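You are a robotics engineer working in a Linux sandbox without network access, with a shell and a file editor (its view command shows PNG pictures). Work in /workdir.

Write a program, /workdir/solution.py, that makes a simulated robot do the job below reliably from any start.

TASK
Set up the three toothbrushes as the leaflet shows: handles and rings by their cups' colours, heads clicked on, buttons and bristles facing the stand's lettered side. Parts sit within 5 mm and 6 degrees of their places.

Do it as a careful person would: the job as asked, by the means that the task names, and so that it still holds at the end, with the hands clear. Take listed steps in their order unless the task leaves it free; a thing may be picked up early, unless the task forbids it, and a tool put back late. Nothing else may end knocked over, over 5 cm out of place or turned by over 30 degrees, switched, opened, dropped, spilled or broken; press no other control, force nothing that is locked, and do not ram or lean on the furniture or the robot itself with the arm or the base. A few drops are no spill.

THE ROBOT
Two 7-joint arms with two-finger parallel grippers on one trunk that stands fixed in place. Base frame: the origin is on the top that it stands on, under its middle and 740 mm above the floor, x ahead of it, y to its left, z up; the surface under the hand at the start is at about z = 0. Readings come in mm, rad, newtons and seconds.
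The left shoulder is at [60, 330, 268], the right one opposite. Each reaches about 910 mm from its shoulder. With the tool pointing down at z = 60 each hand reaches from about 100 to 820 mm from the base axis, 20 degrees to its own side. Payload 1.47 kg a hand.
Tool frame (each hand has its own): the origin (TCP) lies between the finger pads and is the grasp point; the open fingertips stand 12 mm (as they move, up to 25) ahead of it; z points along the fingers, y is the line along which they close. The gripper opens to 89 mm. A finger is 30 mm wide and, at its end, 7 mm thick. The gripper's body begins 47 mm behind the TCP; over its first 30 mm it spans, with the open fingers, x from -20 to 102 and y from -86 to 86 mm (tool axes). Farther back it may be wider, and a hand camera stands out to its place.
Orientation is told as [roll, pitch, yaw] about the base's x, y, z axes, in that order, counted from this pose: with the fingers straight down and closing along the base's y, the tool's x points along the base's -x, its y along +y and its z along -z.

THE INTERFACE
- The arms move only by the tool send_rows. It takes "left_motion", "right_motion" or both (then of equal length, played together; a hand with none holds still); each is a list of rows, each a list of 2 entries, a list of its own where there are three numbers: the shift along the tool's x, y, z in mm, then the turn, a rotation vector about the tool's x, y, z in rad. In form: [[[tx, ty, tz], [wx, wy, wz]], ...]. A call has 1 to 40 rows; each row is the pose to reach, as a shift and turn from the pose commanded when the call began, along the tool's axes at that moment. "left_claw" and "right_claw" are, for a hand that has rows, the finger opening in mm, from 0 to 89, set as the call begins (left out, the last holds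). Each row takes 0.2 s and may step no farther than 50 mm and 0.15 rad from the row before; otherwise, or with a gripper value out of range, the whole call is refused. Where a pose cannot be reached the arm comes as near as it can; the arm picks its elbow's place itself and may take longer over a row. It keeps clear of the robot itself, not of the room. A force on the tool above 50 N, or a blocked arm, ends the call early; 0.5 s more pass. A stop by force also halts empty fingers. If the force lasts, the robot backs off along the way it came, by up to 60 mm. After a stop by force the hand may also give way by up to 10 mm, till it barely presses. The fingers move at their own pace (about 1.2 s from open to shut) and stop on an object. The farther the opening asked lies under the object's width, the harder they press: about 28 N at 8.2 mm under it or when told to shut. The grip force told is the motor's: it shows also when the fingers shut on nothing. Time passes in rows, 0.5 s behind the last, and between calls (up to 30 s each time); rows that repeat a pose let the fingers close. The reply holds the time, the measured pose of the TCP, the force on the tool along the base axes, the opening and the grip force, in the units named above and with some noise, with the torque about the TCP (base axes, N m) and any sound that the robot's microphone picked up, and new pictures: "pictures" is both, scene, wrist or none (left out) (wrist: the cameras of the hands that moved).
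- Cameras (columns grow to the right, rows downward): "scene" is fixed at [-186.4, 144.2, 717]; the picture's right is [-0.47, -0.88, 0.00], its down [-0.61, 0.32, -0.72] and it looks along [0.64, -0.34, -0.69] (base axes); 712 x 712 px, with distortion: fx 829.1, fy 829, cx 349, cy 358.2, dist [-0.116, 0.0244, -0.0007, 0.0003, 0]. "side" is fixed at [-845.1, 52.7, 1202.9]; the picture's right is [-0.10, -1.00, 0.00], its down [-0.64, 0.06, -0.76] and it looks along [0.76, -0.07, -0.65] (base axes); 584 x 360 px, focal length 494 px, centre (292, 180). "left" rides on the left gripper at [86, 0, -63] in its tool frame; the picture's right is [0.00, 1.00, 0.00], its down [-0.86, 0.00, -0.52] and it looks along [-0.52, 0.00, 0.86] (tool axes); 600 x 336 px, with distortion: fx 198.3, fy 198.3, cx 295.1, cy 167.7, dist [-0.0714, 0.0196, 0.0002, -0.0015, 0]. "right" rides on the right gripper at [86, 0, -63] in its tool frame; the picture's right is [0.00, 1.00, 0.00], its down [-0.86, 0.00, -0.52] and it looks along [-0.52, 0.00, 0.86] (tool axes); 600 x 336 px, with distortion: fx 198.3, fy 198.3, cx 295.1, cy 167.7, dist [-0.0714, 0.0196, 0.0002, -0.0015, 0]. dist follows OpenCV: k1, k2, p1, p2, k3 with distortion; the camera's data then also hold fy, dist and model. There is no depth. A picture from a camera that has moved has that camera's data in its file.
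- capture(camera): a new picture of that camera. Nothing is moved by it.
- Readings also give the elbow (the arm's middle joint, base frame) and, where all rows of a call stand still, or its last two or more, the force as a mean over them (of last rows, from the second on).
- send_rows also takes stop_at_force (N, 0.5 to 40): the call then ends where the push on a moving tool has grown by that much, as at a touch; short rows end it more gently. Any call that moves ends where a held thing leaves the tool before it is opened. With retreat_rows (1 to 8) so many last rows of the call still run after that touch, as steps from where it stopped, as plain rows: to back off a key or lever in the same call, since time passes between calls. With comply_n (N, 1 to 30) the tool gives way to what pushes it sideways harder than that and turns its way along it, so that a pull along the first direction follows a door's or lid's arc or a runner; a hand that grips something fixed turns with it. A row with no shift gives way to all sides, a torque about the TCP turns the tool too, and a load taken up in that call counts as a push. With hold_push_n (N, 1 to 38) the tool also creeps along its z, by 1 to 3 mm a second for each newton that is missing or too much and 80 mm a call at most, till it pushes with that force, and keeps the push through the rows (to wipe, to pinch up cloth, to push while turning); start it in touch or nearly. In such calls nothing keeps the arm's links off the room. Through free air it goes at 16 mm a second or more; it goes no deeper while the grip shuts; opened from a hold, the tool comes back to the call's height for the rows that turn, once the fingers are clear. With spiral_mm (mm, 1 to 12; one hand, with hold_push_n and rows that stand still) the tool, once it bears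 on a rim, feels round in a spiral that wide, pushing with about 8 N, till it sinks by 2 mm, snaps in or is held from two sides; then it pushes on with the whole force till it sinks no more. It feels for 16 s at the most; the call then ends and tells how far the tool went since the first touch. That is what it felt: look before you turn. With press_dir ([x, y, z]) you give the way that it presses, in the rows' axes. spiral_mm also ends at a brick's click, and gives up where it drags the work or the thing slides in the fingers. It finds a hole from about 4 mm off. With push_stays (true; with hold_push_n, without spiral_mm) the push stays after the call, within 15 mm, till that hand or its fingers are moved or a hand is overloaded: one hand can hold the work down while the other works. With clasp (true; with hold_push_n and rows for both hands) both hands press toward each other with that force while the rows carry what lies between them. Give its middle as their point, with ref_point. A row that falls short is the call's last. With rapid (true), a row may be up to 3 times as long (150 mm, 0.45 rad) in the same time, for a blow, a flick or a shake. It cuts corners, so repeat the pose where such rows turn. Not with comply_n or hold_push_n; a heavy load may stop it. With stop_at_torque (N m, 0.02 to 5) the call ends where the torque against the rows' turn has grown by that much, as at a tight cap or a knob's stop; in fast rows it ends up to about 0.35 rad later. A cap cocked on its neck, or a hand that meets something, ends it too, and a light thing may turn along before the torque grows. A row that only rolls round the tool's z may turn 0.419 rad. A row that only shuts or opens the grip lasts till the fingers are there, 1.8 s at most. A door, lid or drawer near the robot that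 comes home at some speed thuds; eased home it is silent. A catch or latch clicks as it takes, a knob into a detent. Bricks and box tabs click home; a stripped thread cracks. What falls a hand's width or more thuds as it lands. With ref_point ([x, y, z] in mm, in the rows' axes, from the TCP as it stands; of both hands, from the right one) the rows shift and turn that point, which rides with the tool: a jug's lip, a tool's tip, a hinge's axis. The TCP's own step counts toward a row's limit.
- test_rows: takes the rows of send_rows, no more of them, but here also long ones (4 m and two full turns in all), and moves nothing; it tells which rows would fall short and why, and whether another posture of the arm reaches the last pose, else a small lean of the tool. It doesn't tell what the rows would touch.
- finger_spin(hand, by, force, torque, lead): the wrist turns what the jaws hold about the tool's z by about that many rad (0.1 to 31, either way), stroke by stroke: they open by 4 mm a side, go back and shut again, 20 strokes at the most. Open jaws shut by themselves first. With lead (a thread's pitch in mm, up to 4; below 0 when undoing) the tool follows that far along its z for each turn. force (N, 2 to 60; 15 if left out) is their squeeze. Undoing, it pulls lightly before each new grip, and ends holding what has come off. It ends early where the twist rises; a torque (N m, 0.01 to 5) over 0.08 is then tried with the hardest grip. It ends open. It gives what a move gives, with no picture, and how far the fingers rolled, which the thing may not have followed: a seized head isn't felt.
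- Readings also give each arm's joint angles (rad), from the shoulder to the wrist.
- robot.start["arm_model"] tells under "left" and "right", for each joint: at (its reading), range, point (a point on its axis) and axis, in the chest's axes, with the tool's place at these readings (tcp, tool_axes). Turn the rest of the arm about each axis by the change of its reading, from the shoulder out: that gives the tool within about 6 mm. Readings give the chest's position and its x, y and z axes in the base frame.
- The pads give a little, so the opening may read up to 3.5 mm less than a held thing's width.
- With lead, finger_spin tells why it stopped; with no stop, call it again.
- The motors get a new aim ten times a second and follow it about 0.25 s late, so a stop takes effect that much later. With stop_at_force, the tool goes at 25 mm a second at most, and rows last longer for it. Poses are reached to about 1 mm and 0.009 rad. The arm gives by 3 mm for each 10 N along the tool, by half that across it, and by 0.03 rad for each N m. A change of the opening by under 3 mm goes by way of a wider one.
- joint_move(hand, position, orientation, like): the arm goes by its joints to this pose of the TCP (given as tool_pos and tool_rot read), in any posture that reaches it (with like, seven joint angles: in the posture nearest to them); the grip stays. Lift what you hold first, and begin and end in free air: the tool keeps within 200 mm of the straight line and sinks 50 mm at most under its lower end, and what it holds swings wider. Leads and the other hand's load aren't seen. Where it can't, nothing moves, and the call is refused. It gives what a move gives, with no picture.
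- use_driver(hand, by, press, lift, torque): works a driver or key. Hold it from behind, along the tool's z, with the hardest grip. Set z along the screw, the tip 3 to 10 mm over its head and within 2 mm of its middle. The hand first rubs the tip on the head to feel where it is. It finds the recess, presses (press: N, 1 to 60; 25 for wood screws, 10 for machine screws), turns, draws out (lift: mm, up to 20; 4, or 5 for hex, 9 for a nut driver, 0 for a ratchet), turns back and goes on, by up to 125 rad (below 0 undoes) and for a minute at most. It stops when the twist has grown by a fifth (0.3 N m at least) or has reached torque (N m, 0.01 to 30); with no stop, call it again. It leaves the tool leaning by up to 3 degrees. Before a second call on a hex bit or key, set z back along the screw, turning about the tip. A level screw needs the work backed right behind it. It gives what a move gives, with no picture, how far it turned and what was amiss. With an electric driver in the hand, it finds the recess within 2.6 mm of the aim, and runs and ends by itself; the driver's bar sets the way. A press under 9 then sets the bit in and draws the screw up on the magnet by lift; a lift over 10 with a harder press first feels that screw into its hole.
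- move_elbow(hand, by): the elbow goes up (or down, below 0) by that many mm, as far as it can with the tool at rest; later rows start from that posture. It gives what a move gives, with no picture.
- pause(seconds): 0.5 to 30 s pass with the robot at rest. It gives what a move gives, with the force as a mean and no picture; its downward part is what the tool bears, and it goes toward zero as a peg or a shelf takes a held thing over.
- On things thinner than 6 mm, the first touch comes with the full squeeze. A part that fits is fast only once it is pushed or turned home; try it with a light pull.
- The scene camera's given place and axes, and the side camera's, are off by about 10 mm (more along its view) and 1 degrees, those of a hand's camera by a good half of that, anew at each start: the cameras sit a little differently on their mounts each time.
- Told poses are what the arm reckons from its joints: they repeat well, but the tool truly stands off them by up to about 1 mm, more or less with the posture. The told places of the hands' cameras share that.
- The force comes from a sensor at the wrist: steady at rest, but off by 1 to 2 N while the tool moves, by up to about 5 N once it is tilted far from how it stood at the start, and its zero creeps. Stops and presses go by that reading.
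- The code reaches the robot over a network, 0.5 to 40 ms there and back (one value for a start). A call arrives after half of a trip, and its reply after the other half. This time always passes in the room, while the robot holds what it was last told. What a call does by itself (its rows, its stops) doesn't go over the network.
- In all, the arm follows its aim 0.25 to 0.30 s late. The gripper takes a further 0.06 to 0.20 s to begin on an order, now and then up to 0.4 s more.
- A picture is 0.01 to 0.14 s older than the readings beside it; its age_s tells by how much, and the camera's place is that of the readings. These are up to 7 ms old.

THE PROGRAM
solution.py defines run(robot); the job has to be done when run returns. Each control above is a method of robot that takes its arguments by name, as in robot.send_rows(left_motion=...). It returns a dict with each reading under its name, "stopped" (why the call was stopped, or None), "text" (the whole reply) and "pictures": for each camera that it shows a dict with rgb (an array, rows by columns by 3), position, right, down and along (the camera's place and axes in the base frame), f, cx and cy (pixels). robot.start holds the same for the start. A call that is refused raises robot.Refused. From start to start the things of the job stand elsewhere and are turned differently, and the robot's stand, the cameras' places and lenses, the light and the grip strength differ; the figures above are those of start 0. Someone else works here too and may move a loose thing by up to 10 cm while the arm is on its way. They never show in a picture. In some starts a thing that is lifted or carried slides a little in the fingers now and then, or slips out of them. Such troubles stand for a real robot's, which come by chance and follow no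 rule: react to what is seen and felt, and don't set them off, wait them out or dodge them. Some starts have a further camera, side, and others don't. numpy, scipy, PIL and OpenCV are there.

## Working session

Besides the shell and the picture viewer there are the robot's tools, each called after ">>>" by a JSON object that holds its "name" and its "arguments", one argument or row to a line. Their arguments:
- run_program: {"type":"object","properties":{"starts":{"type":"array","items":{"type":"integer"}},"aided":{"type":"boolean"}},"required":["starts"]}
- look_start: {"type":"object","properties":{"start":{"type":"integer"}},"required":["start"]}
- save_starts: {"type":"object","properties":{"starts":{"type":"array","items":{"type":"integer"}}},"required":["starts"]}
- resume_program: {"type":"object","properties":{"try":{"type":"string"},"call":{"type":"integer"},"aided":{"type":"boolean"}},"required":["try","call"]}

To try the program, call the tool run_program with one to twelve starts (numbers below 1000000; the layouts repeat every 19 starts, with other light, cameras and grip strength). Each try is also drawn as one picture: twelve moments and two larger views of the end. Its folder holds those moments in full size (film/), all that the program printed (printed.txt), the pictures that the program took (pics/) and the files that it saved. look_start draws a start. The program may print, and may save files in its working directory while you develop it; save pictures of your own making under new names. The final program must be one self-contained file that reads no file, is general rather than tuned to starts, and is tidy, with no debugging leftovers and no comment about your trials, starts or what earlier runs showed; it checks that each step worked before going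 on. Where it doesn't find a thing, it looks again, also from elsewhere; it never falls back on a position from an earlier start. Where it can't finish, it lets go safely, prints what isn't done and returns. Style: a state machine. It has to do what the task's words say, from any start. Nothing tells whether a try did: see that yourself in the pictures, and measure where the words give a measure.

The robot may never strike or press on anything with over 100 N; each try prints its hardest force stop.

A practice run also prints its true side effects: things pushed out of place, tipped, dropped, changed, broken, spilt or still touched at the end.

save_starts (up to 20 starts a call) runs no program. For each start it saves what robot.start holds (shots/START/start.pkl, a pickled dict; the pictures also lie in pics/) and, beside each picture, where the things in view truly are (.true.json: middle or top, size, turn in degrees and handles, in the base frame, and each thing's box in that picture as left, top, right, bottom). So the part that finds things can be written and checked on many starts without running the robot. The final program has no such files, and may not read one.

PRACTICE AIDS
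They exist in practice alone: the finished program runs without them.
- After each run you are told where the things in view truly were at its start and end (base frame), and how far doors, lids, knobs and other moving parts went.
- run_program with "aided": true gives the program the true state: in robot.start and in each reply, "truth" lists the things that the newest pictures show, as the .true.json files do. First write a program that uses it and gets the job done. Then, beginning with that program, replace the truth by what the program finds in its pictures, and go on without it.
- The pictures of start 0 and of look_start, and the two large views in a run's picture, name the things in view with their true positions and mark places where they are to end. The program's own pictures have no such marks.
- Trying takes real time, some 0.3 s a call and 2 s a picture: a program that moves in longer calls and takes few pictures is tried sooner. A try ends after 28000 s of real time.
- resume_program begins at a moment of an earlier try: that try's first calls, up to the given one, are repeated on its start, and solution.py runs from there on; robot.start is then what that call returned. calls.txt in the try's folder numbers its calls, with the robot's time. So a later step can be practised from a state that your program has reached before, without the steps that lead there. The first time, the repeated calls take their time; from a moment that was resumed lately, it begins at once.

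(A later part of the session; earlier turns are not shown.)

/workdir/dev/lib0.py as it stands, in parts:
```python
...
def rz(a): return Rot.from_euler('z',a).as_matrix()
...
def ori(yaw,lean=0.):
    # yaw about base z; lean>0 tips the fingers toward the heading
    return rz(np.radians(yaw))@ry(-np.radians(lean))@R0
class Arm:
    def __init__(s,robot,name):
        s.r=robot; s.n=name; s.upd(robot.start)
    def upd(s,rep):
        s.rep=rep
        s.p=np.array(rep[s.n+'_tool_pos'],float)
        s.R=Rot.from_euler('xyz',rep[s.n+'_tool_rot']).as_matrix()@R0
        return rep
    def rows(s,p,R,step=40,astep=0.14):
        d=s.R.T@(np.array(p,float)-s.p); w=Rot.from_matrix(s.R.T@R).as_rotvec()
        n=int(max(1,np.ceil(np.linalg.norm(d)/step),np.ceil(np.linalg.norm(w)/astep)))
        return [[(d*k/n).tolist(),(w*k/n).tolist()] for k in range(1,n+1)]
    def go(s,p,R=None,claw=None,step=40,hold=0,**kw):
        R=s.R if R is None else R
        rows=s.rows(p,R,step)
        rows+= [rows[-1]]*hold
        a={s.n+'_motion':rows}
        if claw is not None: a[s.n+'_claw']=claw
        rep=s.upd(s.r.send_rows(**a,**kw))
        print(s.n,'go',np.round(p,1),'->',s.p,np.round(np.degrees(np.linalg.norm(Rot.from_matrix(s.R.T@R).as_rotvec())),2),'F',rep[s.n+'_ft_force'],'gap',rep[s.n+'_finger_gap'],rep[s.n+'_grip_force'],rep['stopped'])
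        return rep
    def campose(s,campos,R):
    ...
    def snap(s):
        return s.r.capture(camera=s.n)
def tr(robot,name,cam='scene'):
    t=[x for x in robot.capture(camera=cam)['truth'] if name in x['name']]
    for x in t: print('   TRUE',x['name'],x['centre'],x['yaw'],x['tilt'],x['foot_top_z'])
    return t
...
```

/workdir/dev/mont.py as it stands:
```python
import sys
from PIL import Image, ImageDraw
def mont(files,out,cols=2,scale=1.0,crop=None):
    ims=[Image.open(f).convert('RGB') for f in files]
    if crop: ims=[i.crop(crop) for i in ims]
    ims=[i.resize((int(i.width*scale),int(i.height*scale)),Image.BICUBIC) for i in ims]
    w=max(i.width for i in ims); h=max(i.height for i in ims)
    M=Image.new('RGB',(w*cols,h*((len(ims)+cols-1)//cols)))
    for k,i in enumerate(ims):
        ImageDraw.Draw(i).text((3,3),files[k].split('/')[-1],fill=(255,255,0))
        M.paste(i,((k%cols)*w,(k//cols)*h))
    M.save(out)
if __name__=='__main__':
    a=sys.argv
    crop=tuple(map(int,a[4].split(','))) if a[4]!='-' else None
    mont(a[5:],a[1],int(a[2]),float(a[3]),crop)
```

>>> {"name": "run_program", "arguments": {
  "starts": [0],
  "aided": true
}}

```text
start 0: the program crashed; ended at 46 s after 43 calls; force stops 0; side effects: none; picture: runs/006_start0/film.png
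truly, at the start (base frame, mm): charging stand middle [430.0, -117.0, 17.0], turned -99.0 degrees; pink toothbrush handle middle [269.0, 78.0, 88.0], turned -15.0 degrees; pink ring middle [511.0, -245.0, 4.0], turned -56.0 degrees; yellow toothbrush handle middle [318.0, 28.0, 88.0], turned -70.0 degrees; yellow ring middle [228.0, -176.0, 4.0], turned -40.0 degrees; teal toothbrush handle middle [219.0, 127.0, 88.0], turned -35.0 degrees; teal ring middle [257.0, -235.0, 4.0], turned -79.0 degrees; brush head middle [592.0, -248.0, 52.0], turned -65.0 degrees; brush head middle [636.0, -291.0, 52.0], turned -30.0 degrees; brush head middle [678.0, -334.0, 52.0], turned -10.0 degrees; leaflet middle [642.0, 26.0, 133.0], turned -45.0 degrees
truly, at the end (base frame, mm): charging stand middle [430.0, -117.0, 17.0], turned -99.0 degrees; pink toothbrush handle middle [447.0, -44.0, 91.0], turned -99.0 degrees; pink ring middle [511.0, -245.0, 4.0], turned -56.0 degrees; yellow toothbrush handle middle [436.0, -118.0, 91.0], turned -99.0 degrees; yellow ring middle [228.0, -176.0, 4.0], turned -40.0 degrees; teal toothbrush handle middle [219.0, 127.0, 88.0], turned -35.0 degrees; teal ring middle [257.0, -235.0, 4.0], turned -79.0 degrees; brush head middle [592.0, -248.0, 52.0], turned -65.0 degrees; brush head middle [636.0, -291.0, 52.0], turned -30.0 degrees; brush head middle [678.0, -334.0, 52.0], turned -10.0 degrees; leaflet middle [642.0, 26.0, 133.0], turned -45.0 degrees
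35.] -> [269.9  78.  135.5] 0.46 F [0.0, -0.1, 0.2] gap 50.4 0.1 None
left go [269.  78. 135.] -> [268.3  77.5 134.2] 0.18 F [0.0, -0.1, 0.4] gap 24.4 27.9 None
left go [269.  78. 180.] -> [268.8  78.3 180.2] 0.16 F [0.2, -0.1, -1.2] gap 24.4 27.4 None
left go [447.7 -43.9 180. ] -> [448.  -42.9 179.7] 0.42 F [0.2, -0.1, -1.0] gap 24.4 28.0 None
left go [447.7 -43.9 170. ] -> [448.  -43.9 171.2] 0.42 F [-0.1, -0.2, -1.1] gap 24.4 28.0 None
left go [447.7 -43.9 125. ] -> [447.4 -44.1 137.1] 0.16 F [0.0, 0.6, 0.2] gap 24.4 28.2 stopped in row 14 (left hand): the force on the tool changed by as much as was asked; the commanded pose now lies on the row's line, as far along as the tool got
      ["left joints allow a turn about the tool's z of: [0.698, -5.76]", "stopped in row 14 (left hand): the force on the tool changed by as much as was asked; the commanded pose now lies on the row's line, as far along as the tool got"]
left go [447.4 -44.1 137.1] -> [447.2 -44.4 137.1] 0.0 F [0.0, -0.1, 0.1] gap 50.4 0.0 None
left go [447.7 -43.9 230. ] -> [448.2 -43.1 230.5] 0.16 F [0.1, 0.1, -0.2] gap 50.4 0.1 None
   TRUE pink toothbrush handle [447.0, -44.0, 91.0] -99.0 0 [8.0, 174.0]
   TRUE pink ring [511.0, -245.0, 4.0] -56.0 0 [0.0, 8.0]
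left go [330 130 330] -> [330.  130.4 329.4] 0.54 F [0.2, -0.1, 0.1] gap 50.4 0.1 None
right go [ 470.3 -464.6  280. ] -> [ 470.4 -464.4  280.1] 0.11 F [0.1, 0.2, 0.0] gap 88.8 0.0 None
right go [ 228. -176.  280.] -> [ 227.7 -175.9  279.9] 0.31 F [0.3, 0.0, -0.1] gap 42.3 0.1 None
right go [ 228. -176.   60.] -> [ 227.8 -176.   118.1] 0.29 F [0.1, 0.1, -0.1] gap 42.3 0.0 None
right go [ 228. -176.   28.] -> [ 227.9 -175.9  118.3] 0.26 F [0.2, -0.2, 0.0] gap 42.3 0.0 None
Traceback (most recent call last):
  File "solution.py", line 62, in run
    extra(A.go([x,y,15],R,step=2,stop_at_force=3)); A.go([x,y,25],R,hold=1)
          ~~~~^^^^^^^^^^^^^^^^^^^^^^^^^^^^^^^^^^^
  File "solution.py", line 27, in go
    rep=s.upd(s.r.send_rows(**a,**kw))
              ~~~~~~~~~~~~~^^^^^^^^^^
Refused: the rows must be a list of 1 to 40 entries
```

```bash
cd /workdir; P=$(ls -d runs/* | tail -1); cut -c1-230 $P/printed.txt | sed 's/ None$//' | grep -v "^ *\[\]"
```

```text
left go [462.7   8.7 330. ] -> [462.5   9.  329.3] 0.11 F [0.0, 0.1, -0.2] gap 88.8 0.0
left go [318.  28. 330.] -> [317.6  27.5 330.3] 0.16 F [0.0, -0.5, 0.5] gap 50.1 0.1
left go [318.  28. 210.] -> [318.   27.9 210.3] 0.16 F [-0.2, 0.0, 0.4] gap 50.1 0.0
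left go [318.  28. 135.] -> [318.4  28.  135.4] 0.16 F [-0.2, 0.1, 0.3] gap 50.1 0.1
left go [318.  28. 135.] -> [318.1  28.3 135. ] 0.41 F [0.0, 0.0, 0.0] gap 50.1 0.0
left go [318.  28. 135.] -> [317.4  27.8 135. ] 0.52 F [-0.1, -0.2, 0.5] gap 24.4 28.0
left go [318.  28. 180.] -> [317.2  27.8 180.5] 0.44 F [0.3, -0.1, -0.9] gap 24.4 28.4
left go [ 435.9 -117.9  180. ] -> [ 437.1 -117.9  178.9] 0.31 F [0.0, -0.2, -1.0] gap 24.4 28.1
left go [ 435.9 -117.9  170. ] -> [ 434.9 -118.3  169.6] 0.33 F [0.0, 0.0, -1.1] gap 24.4 27.9
left go [ 435.9 -117.9  125. ] -> [ 436.1 -117.8  137.9] 0.54 F [0.1, 0.2, 0.4] gap 24.1 27.7 stopped in row 13 (left hand): the force on the tool changed by as much as was asked; the commanded pose now lies on the row's line, as 
      ["left joints allow a turn about the tool's z of: [1.222, -5.934]", "stopped in row 13 (left hand): the force on the tool changed by as much as was asked; the commanded pose now lies on the row's line, as far along as the to
left go [ 436.1 -117.8  137.9] -> [ 436.1 -117.8  137.9] 0.44 F [-0.1, -0.1, 0.3] gap 50.4 0.1
left go [ 435.9 -117.9  230. ] -> [ 435.6 -116.9  229.5] 0.51 F [-0.1, -0.2, -0.2] gap 50.4 0.1
   TRUE yellow toothbrush handle [436.0, -118.0, 91.0] -99.0 0 [8.0, 174.0]
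   TRUE yellow ring [228.0, -176.0, 4.0] -40.0 0 [0.0, 8.0]
left go [ 435.6 -116.9  330. ] -> [ 435.9 -117.4  329.6] 0.11 F [-0.4, -0.8, 0.0] gap 50.1 0.0
left go [269.  78. 330.] -> [269.   77.8 329.9] 0.26 F [0.1, 0.1, -0.2] gap 50.1 0.2
left go [269.  78. 210.] -> [267.9  77.9 210.8] 0.24 F [0.3, -0.1, 0.3] gap 50.4 0.0
left go [269.  78. 135.] -> [269.   78.6 135.3] 0.33 F [0.1, 0.0, 0.4] gap 50.4 0.2
left go [269.  78. 135.] -> [269.9  78.  135.5] 0.46 F [0.0, -0.1, 0.2] gap 50.4 0.1
left go [269.  78. 135.] -> [268.3  77.5 134.2] 0.18 F [0.0, -0.1, 0.4] gap 24.4 27.9
left go [269.  78. 180.] -> [268.8  78.3 180.2] 0.16 F [0.2, -0.1, -1.2] gap 24.4 27.4
left go [447.7 -43.9 180. ] -> [448.  -42.9 179.7] 0.42 F [0.2, -0.1, -1.0] gap 24.4 28.0
left go [447.7 -43.9 170. ] -> [448.  -43.9 171.2] 0.42 F [-0.1, -0.2, -1.1] gap 24.4 28.0
left go [447.7 -43.9 125. ] -> [447.4 -44.1 137.1] 0.16 F [0.0, 0.6, 0.2] gap 24.4 28.2 stopped in row 14 (left hand): the force on the tool changed by as much as was asked; the commanded pose now lies on the row's line, as far al
      ["left joints allow a turn about the tool's z of: [0.698, -5.76]", "stopped in row 14 (left hand): the force on the tool changed by as much as was asked; the commanded pose now lies on the row's line, as far along as the too
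left go [447.4 -44.1 137.1] -> [447.2 -44.4 137.1] 0.0 F [0.0, -0.1, 0.1] gap 50.4 0.0
left go [447.7 -43.9 230. ] -> [448.2 -43.1 230.5] 0.16 F [0.1, 0.1, -0.2] gap 50.4 0.1
   TRUE pink toothbrush handle [447.0, -44.0, 91.0] -99.0 0 [8.0, 174.0]
   TRUE pink ring [511.0, -245.0, 4.0] -56.0 0 [0.0, 8.0]
left go [330 130 330] -> [330.  130.4 329.4] 0.54 F [0.2, -0.1, 0.1] gap 50.4 0.1
right go [ 470.3 -464.6  280. ] -> [ 470.4 -464.4  280.1] 0.11 F [0.1, 0.2, 0.0] gap 88.8 0.0
right go [ 228. -176.  280.] -> [ 227.7 -175.9  279.9] 0.31 F [0.3, 0.0, -0.1] gap 42.3 0.1
right go [ 228. -176.   60.] -> [ 227.8 -176.   118.1] 0.29 F [0.1, 0.1, -0.1] gap 42.3 0.0
right go [ 228. -176.   28.] -> [ 227.9 -175.9  118.3] 0.26 F [0.2, -0.2, 0.0] gap 42.3 0.0
Traceback (most recent call last):
  File "solution.py", line 62, in run
    extra(A.go([x,y,15],R,step=2,stop_at_force=3)); A.go([x,y,25],R,hold=1)
          ~~~~^^^^^^^^^^^^^^^^^^^^^^^^^^^^^^^^^^^
  File "solution.py", line 27, in go
    rep=s.upd(s.r.send_rows(**a,**kw))
              ~~~~~~~~~~~~~^^^^^^^^^^
Refused: the rows must be a list of 1 to 40 entries
```

```bash
cd /workdir; tail -8 runs/006_start0/calls.txt; python3 - <<'EOF'
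s=open('dev/lib0.py').read()
s=s.replace("s.r=robot; s.n=name; s.upd(robot.start)","s.r=robot; s.n=name; s.upd(robot.start); s.cp=s.p; s.cR=s.R")
s=s.replace("d=s.R.T@(np.array(p,float)-s.p); w=Rot.from_matrix(s.R.T@R).as_rotvec()","d=s.cR.T@(np.array(p,float)-s.cp); w=Rot.from_matrix(s.cR.T@R).as_rotvec()")
s=s.replace("R=s.R if R is None else R","R=s.cR if R is None else R")
s=s.replace("""        print(s.n,'go',np.round(p,1),'->',s.p,np.round(np.degrees(np.linalg.norm(Rot.from_matrix(s.R.T@R).as_rotvec())),2),'F',rep[s.n+'_ft_force'],'gap',rep[s.n+'_finger_gap'],rep[s.n+'_grip_force'],rep['stopped'])
""","""        s.cp=np.array(p,float); s.cR=R
        if rep['stopped'] or 'out of reach' in rep['text']: s.cp=s.p; s.cR=s.R
        X=[l[:110] for l in rep['text'].split('\\n') if not l.startswith(('left_','right_','chest','time')) and 'joints allow' not in l]
        print(s.n[0],np.round(p,1),'err',np.round(s.p-p,1),np.round(np.degrees(Rot.from_matrix(s.R@R.T).as_rotvec()),1),'F',rep[s.n+'_ft_force'],'gap',rep[s.n+'_finger_gap'],rep[s.n+'_grip_force'],*X)
""")
open('dev/lib0.py','w').write(s)
EOF
cat dev/lib0.py > solution.py; cat >> solution.py <<'EOF'
def run(robot):
    L=Arm(robot,'left'); A=Arm(robot,'right')
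    cup=lambda k: np.array([430,-117])+(rz(np.radians(-99))@[75*k,6,0])[:2]
    Rs=ori(-9)
    L.go([300,230,330],ori(0))
    x,y=511,-245; R=ori(45); k=-1
    A.go([*A.p[:2],280]); A.go([x,y,280],R,claw=42); A.go([x,y,60],R); A.snap(); A.go([x,y,28],R);
    A.go([x,y,15],R,step=2,stop_at_force=3); A.go([x,y,24],R,hold=1)
    A.go([x,y,24],R,claw=0,hold=6); A.snap(); A.go([x,y,230],R)
    c=cup(k); A.go([*c,230],Rs); A.go([*c,205],Rs,hold=1); A.snap()
    A.go([*c,160],Rs,step=3,stop_at_force=3); A.snap()
    A.go(A.cp,claw=42,hold=4); A.go([*c,230],Rs); A.snap(); tr(robot,'pink','right')
    x,y=592,-248; R=ori(25)
    A.go([*A.p[:2],290]); A.go([x,y,290],R,claw=35); A.go([x,y,130],R); A.snap(); A.go([x,y,63],R); A.go([x,y,63],R,hold=1)
    A.go([x,y,63],R,claw=0,hold=6); A.snap(); A.go([x,y,100],R,step=15); A.go([x,y,260],R)
    c=cup(k); A.go([*c,260],Rs); A.go([*c,232],Rs,hold=1); A.snap()
    for z in range(226,190,-2):
        r=A.go([*c,z],Rs,hold=1)
        if abs(r['right_ft_force'][2])>30: break
    A.snap()
    A.go(A.cp+[0,0,8]);A.go(A.cp,claw=35,hold=4); A.go([*c,290],Rs); A.snap(); tr(robot,'','right')
EOF
```

```text
35 38.4 s capture
36 38.4 s capture
37 40.2 s send_rows
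38 41.0 s send_rows
39 43.5 s send_rows
40 45.1 s send_rows
41 45.1 s capture
42 45.8 s send_rows
```

>>> {"name": "resume_program", "arguments": {
  "try": "006_start0",
  "call": 37,
  "aided": true
}}

```text
start 0: the program ran to its end; ended at 101 s after 57 calls; force stops 0; side effects: none; picture: runs/007_start0/film.png
truly, at the start (base frame, mm): charging stand middle [430.0, -117.0, 17.0], turned -99.0 degrees; pink toothbrush handle middle [269.0, 78.0, 88.0], turned -15.0 degrees; pink ring middle [511.0, -245.0, 4.0], turned -56.0 degrees; yellow toothbrush handle middle [318.0, 28.0, 88.0], turned -70.0 degrees; yellow ring middle [228.0, -176.0, 4.0], turned -40.0 degrees; teal toothbrush handle middle [219.0, 127.0, 88.0], turned -35.0 degrees; teal ring middle [257.0, -235.0, 4.0], turned -79.0 degrees; brush head middle [592.0, -248.0, 52.0], turned -65.0 degrees; brush head middle [636.0, -291.0, 52.0], turned -30.0 degrees; brush head middle [678.0, -334.0, 52.0], turned -10.0 degrees; leaflet middle [642.0, 26.0, 133.0], turned -45.0 degrees
truly, at the end (base frame, mm): charging stand middle [430.0, -117.0, 17.0], turned -99.0 degrees; pink toothbrush handle middle [448.0, -44.0, 91.0], turned -99.0 degrees; pink ring middle [448.0, -43.0, 150.0], turned -108.0 degrees; yellow toothbrush handle middle [436.0, -118.0, 91.0], turned -99.0 degrees; teal toothbrush handle middle [219.0, 127.0, 88.0], turned -35.0 degrees; teal ring middle [257.0, -235.0, 4.0], turned -79.0 degrees; brush head middle [447.0, -43.0, 194.0], turned -99.0 degrees; brush head middle [636.0, -291.0, 52.0], turned -30.0 degrees; brush head middle [678.0, -334.0, 52.0], turned -10.0 degrees; leaflet middle [642.0, 26.0, 133.0], turned -45.0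 degrees
 [447.7 -43.9 222. ] err [-0.4  0.8  0.2] [-0.3  0.   0.4] F [-0.3, 0.0, 1.4] gap 11.5 28.1
r [447.7 -43.9 220. ] err [-0.5  0.8  0.2] [-0.3  0.   0.4] F [-0.2, 0.2, 0.2] gap 11.5 27.5
r [447.7 -43.9 218. ] err [-0.7  0.8  0.5] [-0.3  0.   0.4] F [0.0, 0.5, 1.7] gap 11.5 27.7
r [447.7 -43.9 216. ] err [-0.5  0.7  1.3] [-0.3 -0.1  0.3] F [-0.3, 0.2, 3.6] gap 11.5 27.3
r [447.7 -43.9 214. ] err [-0.5  1.   1.3] [-0.3 -0.1  0.3] F [-0.4, 0.1, 2.9] gap 11.5 27.7
r [447.7 -43.9 212. ] err [-0.4  0.7  1. ] [-0.3 -0.1  0.3] F [-0.2, 0.0, 3.2] gap 11.5 28.0
r [447.7 -43.9 210. ] err [-0.3  0.8  1.8] [-0.3 -0.1  0.3] F [-0.8, 0.3, 4.3] gap 11.5 28.1
r [447.7 -43.9 208. ] err [-0.4  0.7  2.8] [-0.2 -0.1  0.3] F [-0.7, 0.3, 6.6] gap 11.5 28.0
r [447.7 -43.9 206. ] err [-0.4  1.1  4.6] [-0.2 -0.1  0.3] F [-1.2, 0.3, 9.0] gap 11.5 27.8
r [447.7 -43.9 204. ] err [-0.4  1.1  5.8] [-0.2 -0.3  0.3] F [-0.9, 0.0, 10.7] gap 11.5 28.0
r [447.7 -43.9 202. ] err [-0.2  1.3  4.5] [-0.2 -0.1  0.3] F [-1.0, 0.0, 9.5] gap 11.5 28.1 heard: snap
r [447.7 -43.9 200. ] err [-0.3  0.9  5.7] [-0.2 -0.3  0.4] F [-1.3, 0.2, 11.5] gap 11.5 27.9
r [447.7 -43.9 198. ] err [-0.1  1.3  7.6] [-0.2 -0.3  0.4] F [-1.6, -0.1, 14.9] gap 11.5 28.0
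r [447.7 -43.9 196. ] err [-0.1  1.4  9.5] [-0.2 -0.4  0.4] F [-1.9, -0.1, 18.2] gap 11.5 28.2
r [447.7 -43.9 194. ] err [-0.3  1.2 11.5] [-0.1 -0.5  0.4] F [-1.9, -0.3, 19.9] gap 11.5 28.3
r [447.7 -43.9 192. ] err [-0.4  1.2 13.4] [-0.1 -0.6  0.4] F [-1.8, 0.1, 23.2] gap 11.5 27.6
r [447.7 -43.9 200. ] err [-0.6  0.8  5.5] [-0.2 -0.3  0.4] F [-0.9, 0.5, 11.3] gap 11.5 28.1
r [447.7 -43.9 200. ] err [-0.7  0.8  5.6] [-0.1 -0.2  0.4] F [-0.3, 0.1, 0.1] gap 35.3 0.0
r [447.7 -43.9 290. ] err [ 0.   0.5 -0.2] [-0.2 -0.3  0.4] F [0.1, 0.3, -0.4] gap 35.3 0.0
   TRUE charging stand [430.0, -117.0, 17.0] -99.0 0 [0.0, 34.0]
   TRUE pink toothbrush handle [448.0, -44.0, 91.0] -99.0 0 [8.0, 174.0]
   TRUE pink ring [448.0, -43.0, 150.0] -108.0 0 [146.0, 154.0]
   TRUE yellow toothbrush handle [436.0, -118.0, 91.0] -99.0 0 [8.0, 174.0]
   TRUE yellow ring [228.0, -176.0, 4.0] -40.0 0 [0.0, 8.0]
   TRUE teal toothbrush handle [219.0, 127.0, 88.0] -35.0 0 [5.0, 171.0]
   TRUE teal ring [257.0, -235.0, 4.0] -79.0 0 [0.0, 8.0]
   TRUE brush head [447.0, -43.0, 194.0] -99.0 0 [154.0, 234.0]
   TRUE brush head [636.0, -291.0, 52.0] -30.0 0 [12.0, 91.0]
   TRUE brush head [678.0, -334.0, 52.0] -10.0 0 [12.0, 91.0]
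   TRUE leaflet [642.0, 26.0, 133.0] -45.0 0 [0.0, 265.0]
```

```bash
cd /workdir; P=$(ls -d runs/* | tail -1); cut -c1-200 $P/printed.txt | head -30
```

```text
l [300 230 330] err [-0.8 -0.5  0.6] [ 0.1 -0.1  0.4] F [0.1, 0.1, 0.4] gap 50.4 0.0
r [ 470.4 -464.5  280. ] err [0.2 0.  0.3] [-0.1  0.   0. ] F [0.4, -0.2, 0.0] gap 88.8 0.1
r [ 511 -245  280] err [ 0.6 -0.3  0.2] [-0.  -0.2  0.2] F [0.1, -0.3, 0.0] gap 42.3 0.0
r [ 511 -245   60] err [ 0.9 -0.2 -0.4] [0.1 0.1 0.1] F [0.0, 0.3, 0.2] gap 42.3 0.1
r [ 511 -245   28] err [ 0.  -0.2 -0.2] [-0.   0.2  0.1] F [-0.2, 0.1, -0.1] gap 42.3 0.2
r [ 511 -245   15] err [ 0.5 -0.2  8.9] [0.1 0.1 0.1] F [-0.1, 0.0, 0.3] gap 42.3 0.0 stopped in row 5 (right hand): the force on the tool changed by as much as was asked; the commanded pose now l
r [ 511 -245   24] err [-0.5 -0.2 -0.3] [0.1 0.1 0.1] F [0.3, 0.1, -0.3] gap 42.3 0.0
r [ 511 -245   24] err [-0.2  0.1  1.1] [0.1 0.1 0.1] F [-0.3, 0.5, 2.7] gap 22.4 28.2
r [ 511 -245  230] err [-1.   0.4  0.1] [-0.2 -0.2 -0. ] F [0.2, 0.6, -0.2] gap 22.4 28.1
r [447.7 -43.9 230. ] err [-1.2  0.8  0.7] [-0.2 -0.1 -0.1] F [0.0, 0.1, 0.2] gap 22.4 27.9
r [447.7 -43.9 205. ] err [-0.7  1.  -0.9] [-0.2 -0.1 -0.1] F [0.0, 0.1, 0.0] gap 22.4 27.5
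r [447.7 -43.9 160. ] err [-1.5 -0.6 11.1] [-0.2  0.1  0.3] F [0.2, 0.4, 0.8] gap 22.4 28.0 stopped in row 13 (right hand): the force on the tool changed by as much as was asked; the commanded pose no
r [446.2 -44.5 171.1] err [-0.5  0.7  0.1] [0. 0. 0.] F [-0.5, -0.1, 0.0] gap 41.7 0.0
r [447.7 -43.9 230. ] err [-0.3  0.5  0. ] [-0.2  0.   0.3] F [0.3, 0.3, -0.1] gap 41.7 0.1
   TRUE pink toothbrush handle [447.0, -44.0, 91.0] -99.0 0 [8.0, 174.0]
   TRUE pink ring [447.0, -45.0, 150.0] -109.0 0 [146.0, 154.0]
r [447.4 -43.4 290. ] err [-0.6  0.5 -0.4] [-0.2  0.   0.3] F [0.0, -0.2, 0.1] gap 41.7 0.0
r [ 592 -248  290] err [0.8 1.3 0.2] [-0.1  0.4  0.3] F [0.2, 0.0, -0.2] gap 35.3 0.1
r [ 592 -248  130] err [ 0.1  0.8 -0.1] [-0.1  0.2  0.3] F [-0.3, 0.0, 0.1] gap 35.3 0.1
r [ 592 -248   63] err [-0.3  1.1  0. ] [-0.1  0.2  0.3] F [0.1, 0.0, -0.3] gap 35.3 0.1
r [ 592 -248   63] err [-0.3  0.9  0.3] [-0.1  0.2  0.3] F [-0.1, 0.5, 0.0] gap 35.3 0.1
r [ 592 -248   63] err [-0.2  0.7  0.2] [-0.3  0.1  0.3] F [0.1, -0.9, 0.3] gap 11.5 28.7
r [ 592 -248  100] err [ 0.6  0.6 -0.1] [-0.1  0.2  0.3] F [0.1, 0.4, 0.1] gap 11.5 27.9
r [ 592 -248  260] err [0.3 1.8 0.3] [-0.2  0.2  0.3] F [0.2, -0.3, -0.4] gap 11.5 28.2
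r [447.7 -43.9 260. ] err [-0.9  0.9 -0.2] [-0.3  0.   0.3] F [0.2, 0.4, 0.2] gap 11.5 28.1
r [447.7 -43.9 232. ] err [-0.7  1.  -0.1] [-0.3 -0.1  0.4] F [-0.1, -0.1, 0.2] gap 11.5 28.2
r [447.7 -43.9 226. ] err [-0.4  0.7 -0.4] [-0.3  0.   0.4] F [0.1, 0.0, -0.3] gap 11.5 28.0
r [447.7 -43.9 224. ] err [-0.4  1.  -0.4] [-0.3  0.   0.4] F [0.2, 0.2, 0.1] gap 11.5 27.9
r [447.7 -43.9 222. ] err [-0.4  0.8  0.2] [-0.3  0.   0.4] F [-0.3, 0.0, 1.4] gap 11.5 28.1
r [447.7 -43.9 220. ] err [-0.5  0.8  0.2] [-0.3  0.   0.4] F [-0.2, 0.2, 0.2] gap 11.5 27.5
```

```bash
cd /workdir; ls runs; cat runs/007_start0/calls.txt | sed -n '36,70p' | tr '\n' ';'; P=runs/007_start0/pics; ls $P | grep png | tr '\n' ' '; python3 dev/mont.py /tmp/a.png 5 1.3 150,40,450,336 $(ls $P/*_right.png | tail -12 | head -11 | sed '6d')
```

```text
002_start0
003_start16
004_start16
005_start16
006_start0
007_start0
36 38.4 s capture;37 40.2 s send_rows;38 41.5 s send_rows;39 42.2 s send_rows;40 44.0 s send_rows;41 45.9 s send_rows;42 45.9 s capture;43 46.7 s send_rows;44 48.1 s send_rows;45 49.1 s send_rows;46 51.7 s send_rows;47 51.7 s capture;48 53.4 s send_rows;49 56.4 s send_rows;50 58.2 s send_rows;51 58.2 s capture;52 61.3 s send_rows;53 61.4 s capture;54 63.3 s send_rows;55 64.3 s send_rows;56 64.3 s capture;57 64.3 s capture;58 65.2 s send_rows;59 67.2 s send_rows;60 68.6 s send_rows;61 68.6 s capture;62 69.5 s send_rows;63 70.5 s send_rows;64 73.3 s send_rows;65 73.3 s capture;66 74.5 s send_rows;67 75.8 s send_rows;68 77.9 s send_rows;69 78.9 s send_rows;70 78.9 s capture;051_right.png 057_right.png 062_right.png 064_right.png 068_right.png 069_right.png 074_right.png 078_right.png 084_right.png 106_right.png 111_right.png 112_right.png 
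```

View /tmp/a.png

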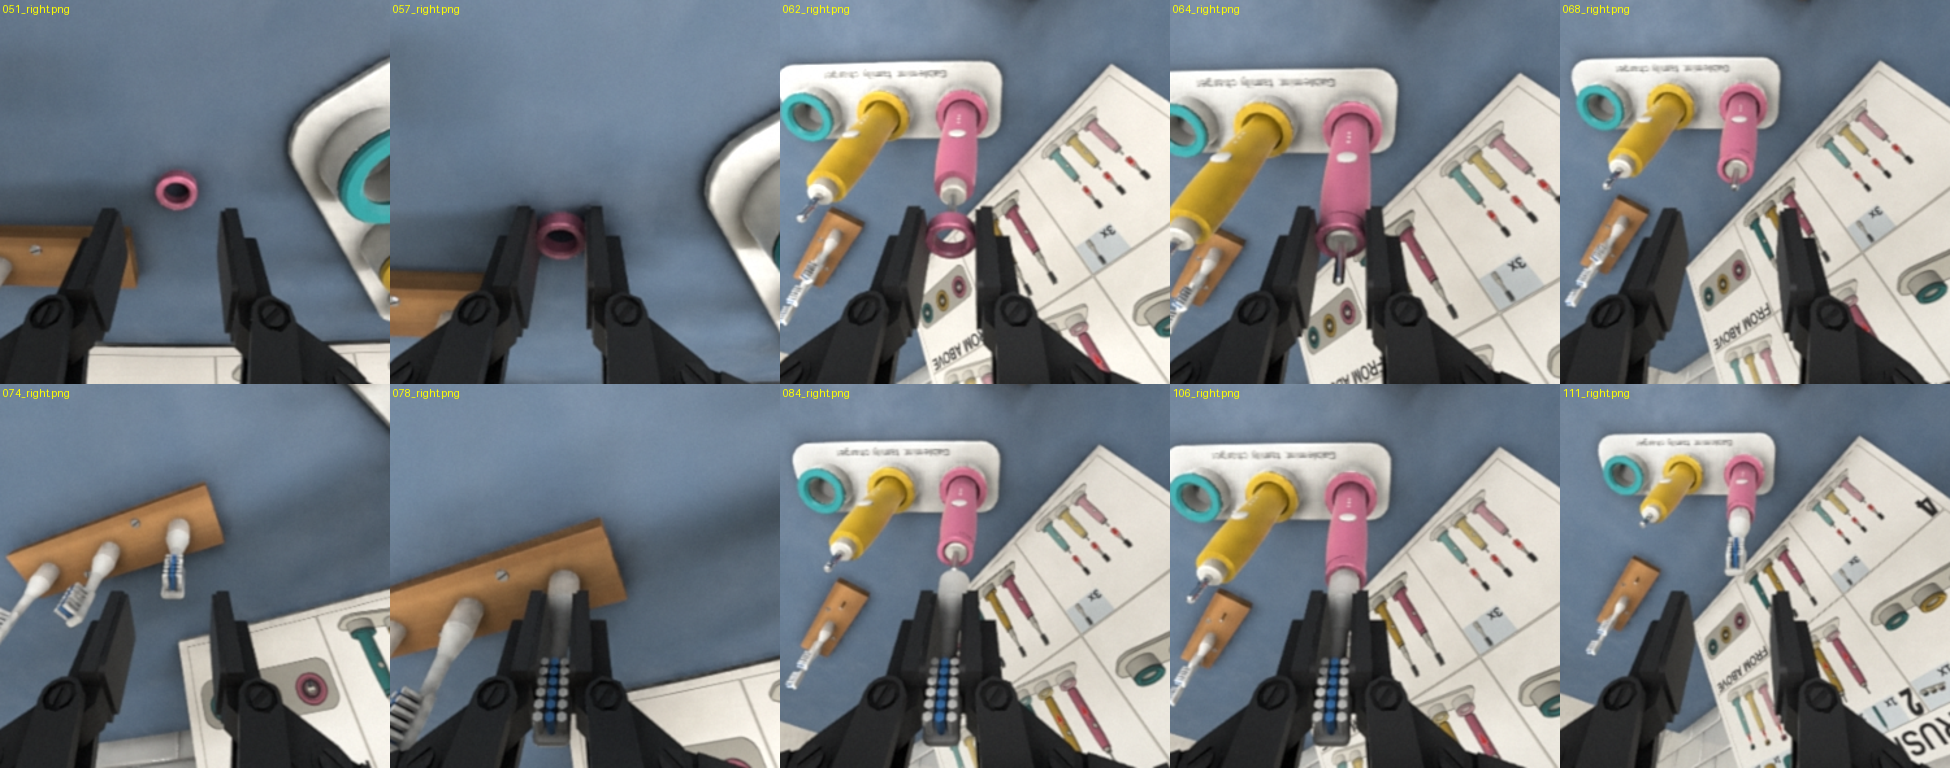

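```bash
cd /workdir; cat dev/lib0.py > solution.py; cat >> solution.py <<'EOF'
def run(robot):
    A=Arm(robot,'right')
    c=np.array([447.5,-44.2]); Rs=ori(-9)
    for d in ([1.5,0],[3,0],[4.5,0],[-1.5,0],[-3,0],[0,2],[0,-2],[0,3.5]):
        print('OFF',d)
        A.go([*(c+d),186],Rs); A.go([*(c+d),165],Rs,step=3,stop_at_force=3); A.go([*A.cp[:2],190],Rs)
    A.snap()
    A.go([*c,186],Rs); A.go([*c,165],Rs,step=3,stop_at_force=3)
    A.go(A.cp,claw=42,hold=4); A.go([*c,230],Rs); tr(robot,'pink','right')
    x,y=592,-248; R=ori(25+15)
    A.go([*A.p[:2],290]); A.go([x,y,290],R,claw=35); A.go([x,y,130],R); A.go([x,y,63],R); A.snap()
    A.go([x,y,63],R,claw=0,hold=6); tr(robot,'head','right'); A.go([x,y,100],R,step=15); A.go([x,y,260],R)
    A.go([*c,260],Rs)
    for d,a in (([1.5,0],0),([3,0],0),([-1.5,0],0),([-3,0],0),([0,2],0),([0,-3],0),([4.5,0],0),([0,0],20),([0,0],60),([0,0],90)):
        print('OFF',d,a)
        A.go([*(c+d),230],ori(-9+a)); A.go([*(c+d),208],step=3,stop_at_force=6); A.go([*A.cp[:2],232])
    A.go([*c,230],ori(-9+40)); A.go([*c,195],step=3,stop_at_force=20); tr(robot,'','right')
    A.go(A.cp,ori(-9+20));  tr(robot,'','right')
    print(A.rep['right_torque'])
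    A.go(A.cp+[0,0,15],step=3,stop_at_force=20); tr(robot,'','right')
EOF
```

```text
(no output)
```

>>> {"name": "resume_program", "arguments": {
  "try": "007_start0",
  "call": 51,
  "aided": true
}}

```text
start 0: the program ran to its end; ended at 154 s after 77 calls; force stops 0; side effects: tb head0 is still touched; picture: runs/008_start0/film.png
truly, at the start (base frame, mm): charging stand middle [430.0, -117.0, 17.0], turned -99.0 degrees; pink toothbrush handle middle [269.0, 78.0, 88.0], turned -15.0 degrees; pink ring middle [511.0, -245.0, 4.0], turned -56.0 degrees; yellow toothbrush handle middle [318.0, 28.0, 88.0], turned -70.0 degrees; yellow ring middle [228.0, -176.0, 4.0], turned -40.0 degrees; teal toothbrush handle middle [219.0, 127.0, 88.0], turned -35.0 degrees; teal ring middle [257.0, -235.0, 4.0], turned -79.0 degrees; brush head middle [592.0, -248.0, 52.0], turned -65.0 degrees; brush head middle [636.0, -291.0, 52.0], turned -30.0 degrees; brush head middle [678.0, -334.0, 52.0], turned -10.0 degrees; leaflet middle [642.0, 26.0, 133.0], turned -45.0 degrees
truly, at the end (base frame, mm): charging stand middle [430.0, -117.0, 17.0], turned -99.0 degrees; pink toothbrush handle middle [448.0, -44.0, 96.0], turned -68.0 degrees; pink ring middle [450.0, -43.0, 155.0], turned -78.0 degrees; yellow toothbrush handle middle [436.0, -118.0, 91.0], turned -99.0 degrees; teal toothbrush handle middle [219.0, 127.0, 88.0], turned -35.0 degrees; teal ring middle [257.0, -235.0, 4.0], turned -79.0 degrees; brush head middle [449.0, -44.0, 199.0], turned -84.0 degrees; brush head middle [636.0, -291.0, 52.0], turned -30.0 degrees; brush head middle [678.0, -334.0, 52.0], turned -10.0 degrees; leaflet middle [642.0, 26.0,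 133.0], turned -45.0 degrees
-0.2 -0. ] F [0.0, 0.0, -0.9] gap 12.0 27.7
r [447.5 -44.2 195. ] err [ 0.4  0.2 10. ] [ 0.2 -0.7  0.1] F [-1.3, 0.0, 16.7] gap 12.0 27.7 heard: snap
   TRUE charging stand [430.0, -117.0, 17.0] -99.0 0 [0.0, 34.0]
   TRUE pink toothbrush handle [449.0, -43.0, 91.0] -59.0 1 [8.0, 175.0]
   TRUE pink ring [451.0, -42.0, 150.0] -69.0 1 [146.0, 154.0]
   TRUE yellow toothbrush handle [436.0, -118.0, 91.0] -99.0 0 [8.0, 174.0]
   TRUE yellow ring [228.0, -176.0, 4.0] -40.0 0 [0.0, 8.0]
   TRUE teal toothbrush handle [219.0, 127.0, 88.0] -35.0 0 [5.0, 171.0]
   TRUE teal ring [257.0, -235.0, 4.0] -79.0 0 [0.0, 8.0]
   TRUE brush head [450.0, -43.0, 194.0] -64.0 1 [154.0, 234.0]
   TRUE brush head [636.0, -291.0, 52.0] -30.0 0 [12.0, 91.0]
   TRUE brush head [678.0, -334.0, 52.0] -10.0 0 [12.0, 91.0]
   TRUE leaflet [642.0, 26.0, 133.0] -45.0 0 [0.0, 265.0]
r [447.5 -44.2 195. ] err [-0.6  0.7  9.8] [ 0.3 -0.6  0. ] F [-1.2, 0.6, 17.1] gap 12.0 27.9
   TRUE charging stand [430.0, -117.0, 17.0] -99.0 0 [0.0, 34.0]
   TRUE pink toothbrush handle [449.0, -43.0, 91.0] -68.0 1 [8.0, 174.0]
   TRUE pink ring [450.0, -43.0, 150.0] -78.0 1 [146.0, 154.0]
   TRUE yellow toothbrush handle [436.0, -118.0, 91.0] -99.0 0 [8.0, 174.0]
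   TRUE yellow ring [228.0, -176.0, 4.0] -40.0 0 [0.0, 8.0]
   TRUE teal toothbrush handle [219.0, 127.0, 88.0] -35.0 0 [5.0, 171.0]
   TRUE teal ring [257.0, -235.0, 4.0] -79.0 0 [0.0, 8.0]
   TRUE brush head [449.0, -43.0, 194.0] -84.0 1 [154.0, 234.0]
   TRUE brush head [636.0, -291.0, 52.0] -30.0 0 [12.0, 91.0]
   TRUE brush head [678.0, -334.0, 52.0] -10.0 0 [12.0, 91.0]
   TRUE leaflet [642.0, 26.0, 133.0] -45.0 0 [0.0, 265.0]
[0.0, -0.03, 0.02]
r [447.5 -44.2 210. ] err [-0.5  0.4 -0.2] [ 0.   0.  -0.1] F [-0.3, 0.0, -1.0] gap 12.0 28.4
   TRUE charging stand [430.0, -117.0, 17.0] -99.0 0 [0.0, 34.0]
   TRUE pink toothbrush handle [448.0, -44.0, 96.0] -68.0 1 [13.0, 179.0]
   TRUE pink ring [450.0, -43.0, 155.0] -78.0 1 [151.0, 159.0]
   TRUE yellow toothbrush handle [436.0, -118.0, 91.0] -99.0 0 [8.0, 174.0]
   TRUE yellow ring [228.0, -176.0, 4.0] -40.0 0 [0.0, 8.0]
   TRUE teal toothbrush handle [219.0, 127.0, 88.0] -35.0 0 [5.0, 171.0]
   TRUE teal ring [257.0, -235.0, 4.0] -79.0 0 [0.0, 8.0]
   TRUE brush head [449.0, -44.0, 199.0] -84.0 1 [159.0, 239.0]
   TRUE brush head [636.0, -291.0, 52.0] -30.0 0 [12.0, 91.0]
   TRUE brush head [678.0, -334.0, 52.0] -10.0 0 [12.0, 91.0]
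   TRUE leaflet [642.0, 26.0, 133.0] -45.0 0 [0.0, 265.0]
```

```bash
cd /workdir; P=$(ls -d runs/* | tail -1); sed 's/stopped in row.*/STOP/' $P/printed.txt | grep -E "OFF|165|208|195|TRUE (brush|pink)|^r .* 63|^\[|heard" | cut -c1-150
```

```text
OFF [1.5, 0]
r [449.  -44.2 165. ] err [ 0.5 -0.4  6. ] [0.1 0.1 0.3] F [-0.1, 0.4, 2.8] gap 22.4 27.2 STOP
OFF [3, 0]
r [450.5 -44.2 165. ] err [-0.3 -0.6 14.5] [ 0.1 -0.   0. ] F [0.0, 0.1, 0.3] gap 22.4 27.6 STOP
OFF [4.5, 0]
r [452.  -44.2 165. ] err [ 0.1  0.2 14.6] [-0.5 -0.   0.4] F [0.4, 0.2, 0.9] gap 22.4 27.9 STOP
OFF [-1.5, 0]
r [446.  -44.2 165. ] err [-2.1  1.   6.5] [-0.4  0.3  0.4] F [0.1, 0.1, 0.4] gap 22.4 28.1 STOP
OFF [-3, 0]
r [444.5 -44.2 165. ] err [ 0.3 -0.2 14.3] [ 0.   0.1 -0.1] F [-0.2, -0.1, -0.1] gap 22.4 28.2 STOP
OFF [0, 2]
r [447.5 -42.2 165. ] err [-0.7  0.3  6.4] [0.1 0.2 0.3] F [0.1, -0.2, 1.0] gap 22.4 28.1 STOP
OFF [0, -2]
r [447.5 -46.2 165. ] err [-0.8  0.  14.4] [-0.3  0.2  0.4] F [0.1, 0.2, 0.4] gap 22.4 27.6 STOP
OFF [0, 3.5]
r [447.5 -40.7 165. ] err [-0.7 -2.9  7.2] [ 0.2 -0.1  0.4] F [-0.3, 0.0, 0.1] gap 22.4 27.5 right hand out of reach, approached as far as the arm can
r [447.5 -44.2 165. ] err [-1.1  0.8  6.3] [-0.3  0.2  0.4] F [0.0, -0.1, 0.7] gap 22.4 27.7 STOP
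   TRUE pink toothbrush handle [447.0, -44.0, 91.0] -99.0 0 [8.0, 174.0]
   TRUE pink ring [447.0, -44.0, 150.0] -110.0 0 [146.0, 154.0]
r [ 592 -248   63] err [-0.3 -0.4 -0.3] [-0.3  0.4 -0. ] F [-0.2, 0.2, 0.1] gap 35.3 0.0
r [ 592 -248   63] err [-0.5 -0.5 -0.4] [-0.3  0.2 -0. ] F [0.6, 0.0, 0.0] gap 12.0 28.1
   TRUE brush head [593.0, -248.0, 52.0] -55.0 2 [12.0, 92.0]
   TRUE brush head [636.0, -291.0, 52.0] -30.0 0 [12.0, 91.0]
   TRUE brush head [678.0, -334.0, 52.0] -10.0 0 [12.0, 91.0]
OFF [1.5, 0] 0
r [449.  -44.2 208. ] err [-0.3  0.8  2.5] [-0.1  0.4 -0.1] F [0.0, 0.2, 1.4] gap 12.0 27.9 STOP
OFF [3, 0] 0
r [450.5 -44.2 208. ] err [0.4 0.  2.6] [-0.2 -0.1 -0.1] F [-0.3, 0.2, 3.5] gap 12.0 27.9
OFF [-1.5, 0] 0
r [446.  -44.2 208. ] err [-0.2  0.   2.7] [-0.2 -0.1 -0.1] F [-0.4, 0.2, 3.8] gap 12.0 27.6
OFF [-3, 0] 0
r [444.5 -44.2 208. ] err [ 0.2 -0.7  2.7] [-0.3 -0.1 -0.1] F [-0.1, 0.3, 0.4] gap 12.0 28.2 STOP
OFF [0, 2] 0
r [447.5 -42.2 208. ] err [-0.4  0.2  2.7] [ 0.2 -0.4  0.4] F [-0.3, -0.1, 3.6] gap 12.0 27.9
OFF [0, -3] 0
r [447.5 -47.2 208. ] err [-0.1  0.6  3. ] [ 0.1 -0.3  0.4] F [-0.1, 0.2, 0.3] gap 12.0 27.8 STOP
OFF [4.5, 0] 0
r [452.  -44.2 208. ] err [ 0.3 -0.1  3.3] [ 0.   0.2 -0.1] F [-0.1, 0.2, 0.4] gap 12.0 28.2 STOP
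OFF [0, 0] 20
r [447.5 -44.2 208. ] err [-0.3  0.2  2.7] [-0.1 -0.3  0.1] F [-0.4, 0.4, 4.3] gap 12.0 28.2
OFF [0, 0] 60
r [447.5 -44.2 208. ] err [-0.3 -0.9  2.9] [ 0.1 -0.3 -0.3] F [-0.2, -0.1, 4.6] gap 12.0 28.0
OFF [0, 0] 90
r [447.5 -44.2 208. ] err [-0.2 -0.5  2.7] [ 0.2 -0.3  0.1] F [-0.4, -0.2, 4.6] gap 12.0 27.3
r [447.5 -44.2 195. ] err [ 0.4  0.2 10. ] [ 0.2 -0.7  0.1] F [-1.3, 0.0, 16.7] gap 12.0 27.7 heard: snap
   TRUE pink toothbrush handle [449.0, -43.0, 91.0] -59.0 1 [8.0, 175.0]
   TRUE pink ring [451.0, -42.0, 150.0] -69.0 1 [146.0, 154.0]
   TRUE brush head [450.0, -43.0, 194.0] -64.0 1 [154.0, 234.0]
   TRUE brush head [636.0, -291.0, 52.0] -30.0 0 [12.0, 91.0]
   TRUE brush head [678.0, -334.0, 52.0] -10.0 0 [12.0, 91.0]
r [447.5 -44.2 195. ] err [-0.6  0.7  9.8] [ 0.3 -0.6  0. ] F [-1.2, 0.6, 17.1] gap 12.0 27.9
   TRUE pink toothbrush handle [449.0, -43.0, 91.0] -68.0 1 [8.0, 174.0]
   TRUE pink ring [450.0, -43.0, 150.0] -78.0 1 [146.0, 154.0]
   TRUE brush head [449.0, -43.0, 194.0] -84.0 1 [154.0, 234.0]
   TRUE brush head [636.0, -291.0, 52.0] -30.0 0 [12.0, 91.0]
   TRUE brush head [678.0, -334.0, 52.0] -10.0 0 [12.0, 91.0]
[0.0, -0.03, 0.02]
   TRUE pink toothbrush handle [448.0, -44.0, 96.0] -68.0 1 [13.0, 179.0]
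   TRUE pink ring [450.0, -43.0, 155.0] -78.0 1 [151.0, 159.0]
   TRUE brush head [449.0, -44.0, 199.0] -84.0 1 [159.0, 239.0]
   TRUE brush head [636.0, -291.0, 52.0] -30.0 0 [12.0, 91.0]
   TRUE brush head [678.0, -334.0, 52.0] -10.0 0 [12.0, 91.0]
```

```bash
cd /workdir; grep -n "out of reach" runs/008_start0/printed.txt | cut -c100-300; cat dev/lib0.py > solution.py; cat >> solution.py <<'EOF'
import time
def lrows(A,way):
    out=[]; p,R=A.cp,A.cR
    for (q,hd,ln) in way:
        out.append([(A.cR.T@(np.array(q,float)-A.cp)).tolist(),Rot.from_matrix(A.cR.T@ori(hd,ln)).as_rotvec().tolist()])
    return out
def run(robot):
    L=Arm(robot,'left'); A=Arm(robot,'right')
    def q(a): print('    q',a.rep[a.n+'_joint angles'],a.rep[a.n+'_elbow'],[l for l in a.rep['text'].split('\n') if 'allow' in l or 'reach' in l])
    A.go([250,-620,330],ori(-60)); q(A)
    L.go([330,60,330],ori(0)); q(L)
    for name,P in (('teal',[78,198,135]),('pink',[127,148,135])):
      for ln in (0,20,35,50):
        for hd in (30,75,110,150,-150,-90,-30):
            t0=time.time()
            hs=np.linspace(0,hd,3)[1:]
            way=[([250,100,330],h,0) for h in hs]+[([250,100,300],hd,ln),([P[0],P[1],P[2]+80],hd,ln),(P,hd,ln)]
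            t=robot.test_rows(left_motion=lrows(L,way))['text']
            print(name,ln,hd,round(time.time()-t0,2),t.replace('left hand would fall short: ','').replace('the arm would','').replace('no clear posture reaches the last pose from here','NONE')[:190])
EOF
```

```text
ht hand out of reach, approached as far as the arm can: row 1 (row 1: joint 7 at its end (1 is at the shoul
ht hand out of reach, approached as far as the arm can: row 1 (row 1: joint 7 at its end (1 is at the shoul
ht hand out of reach, approached as far as the arm can: row 7 (row 7: joint 7 at its end (1 is at the shoul
```

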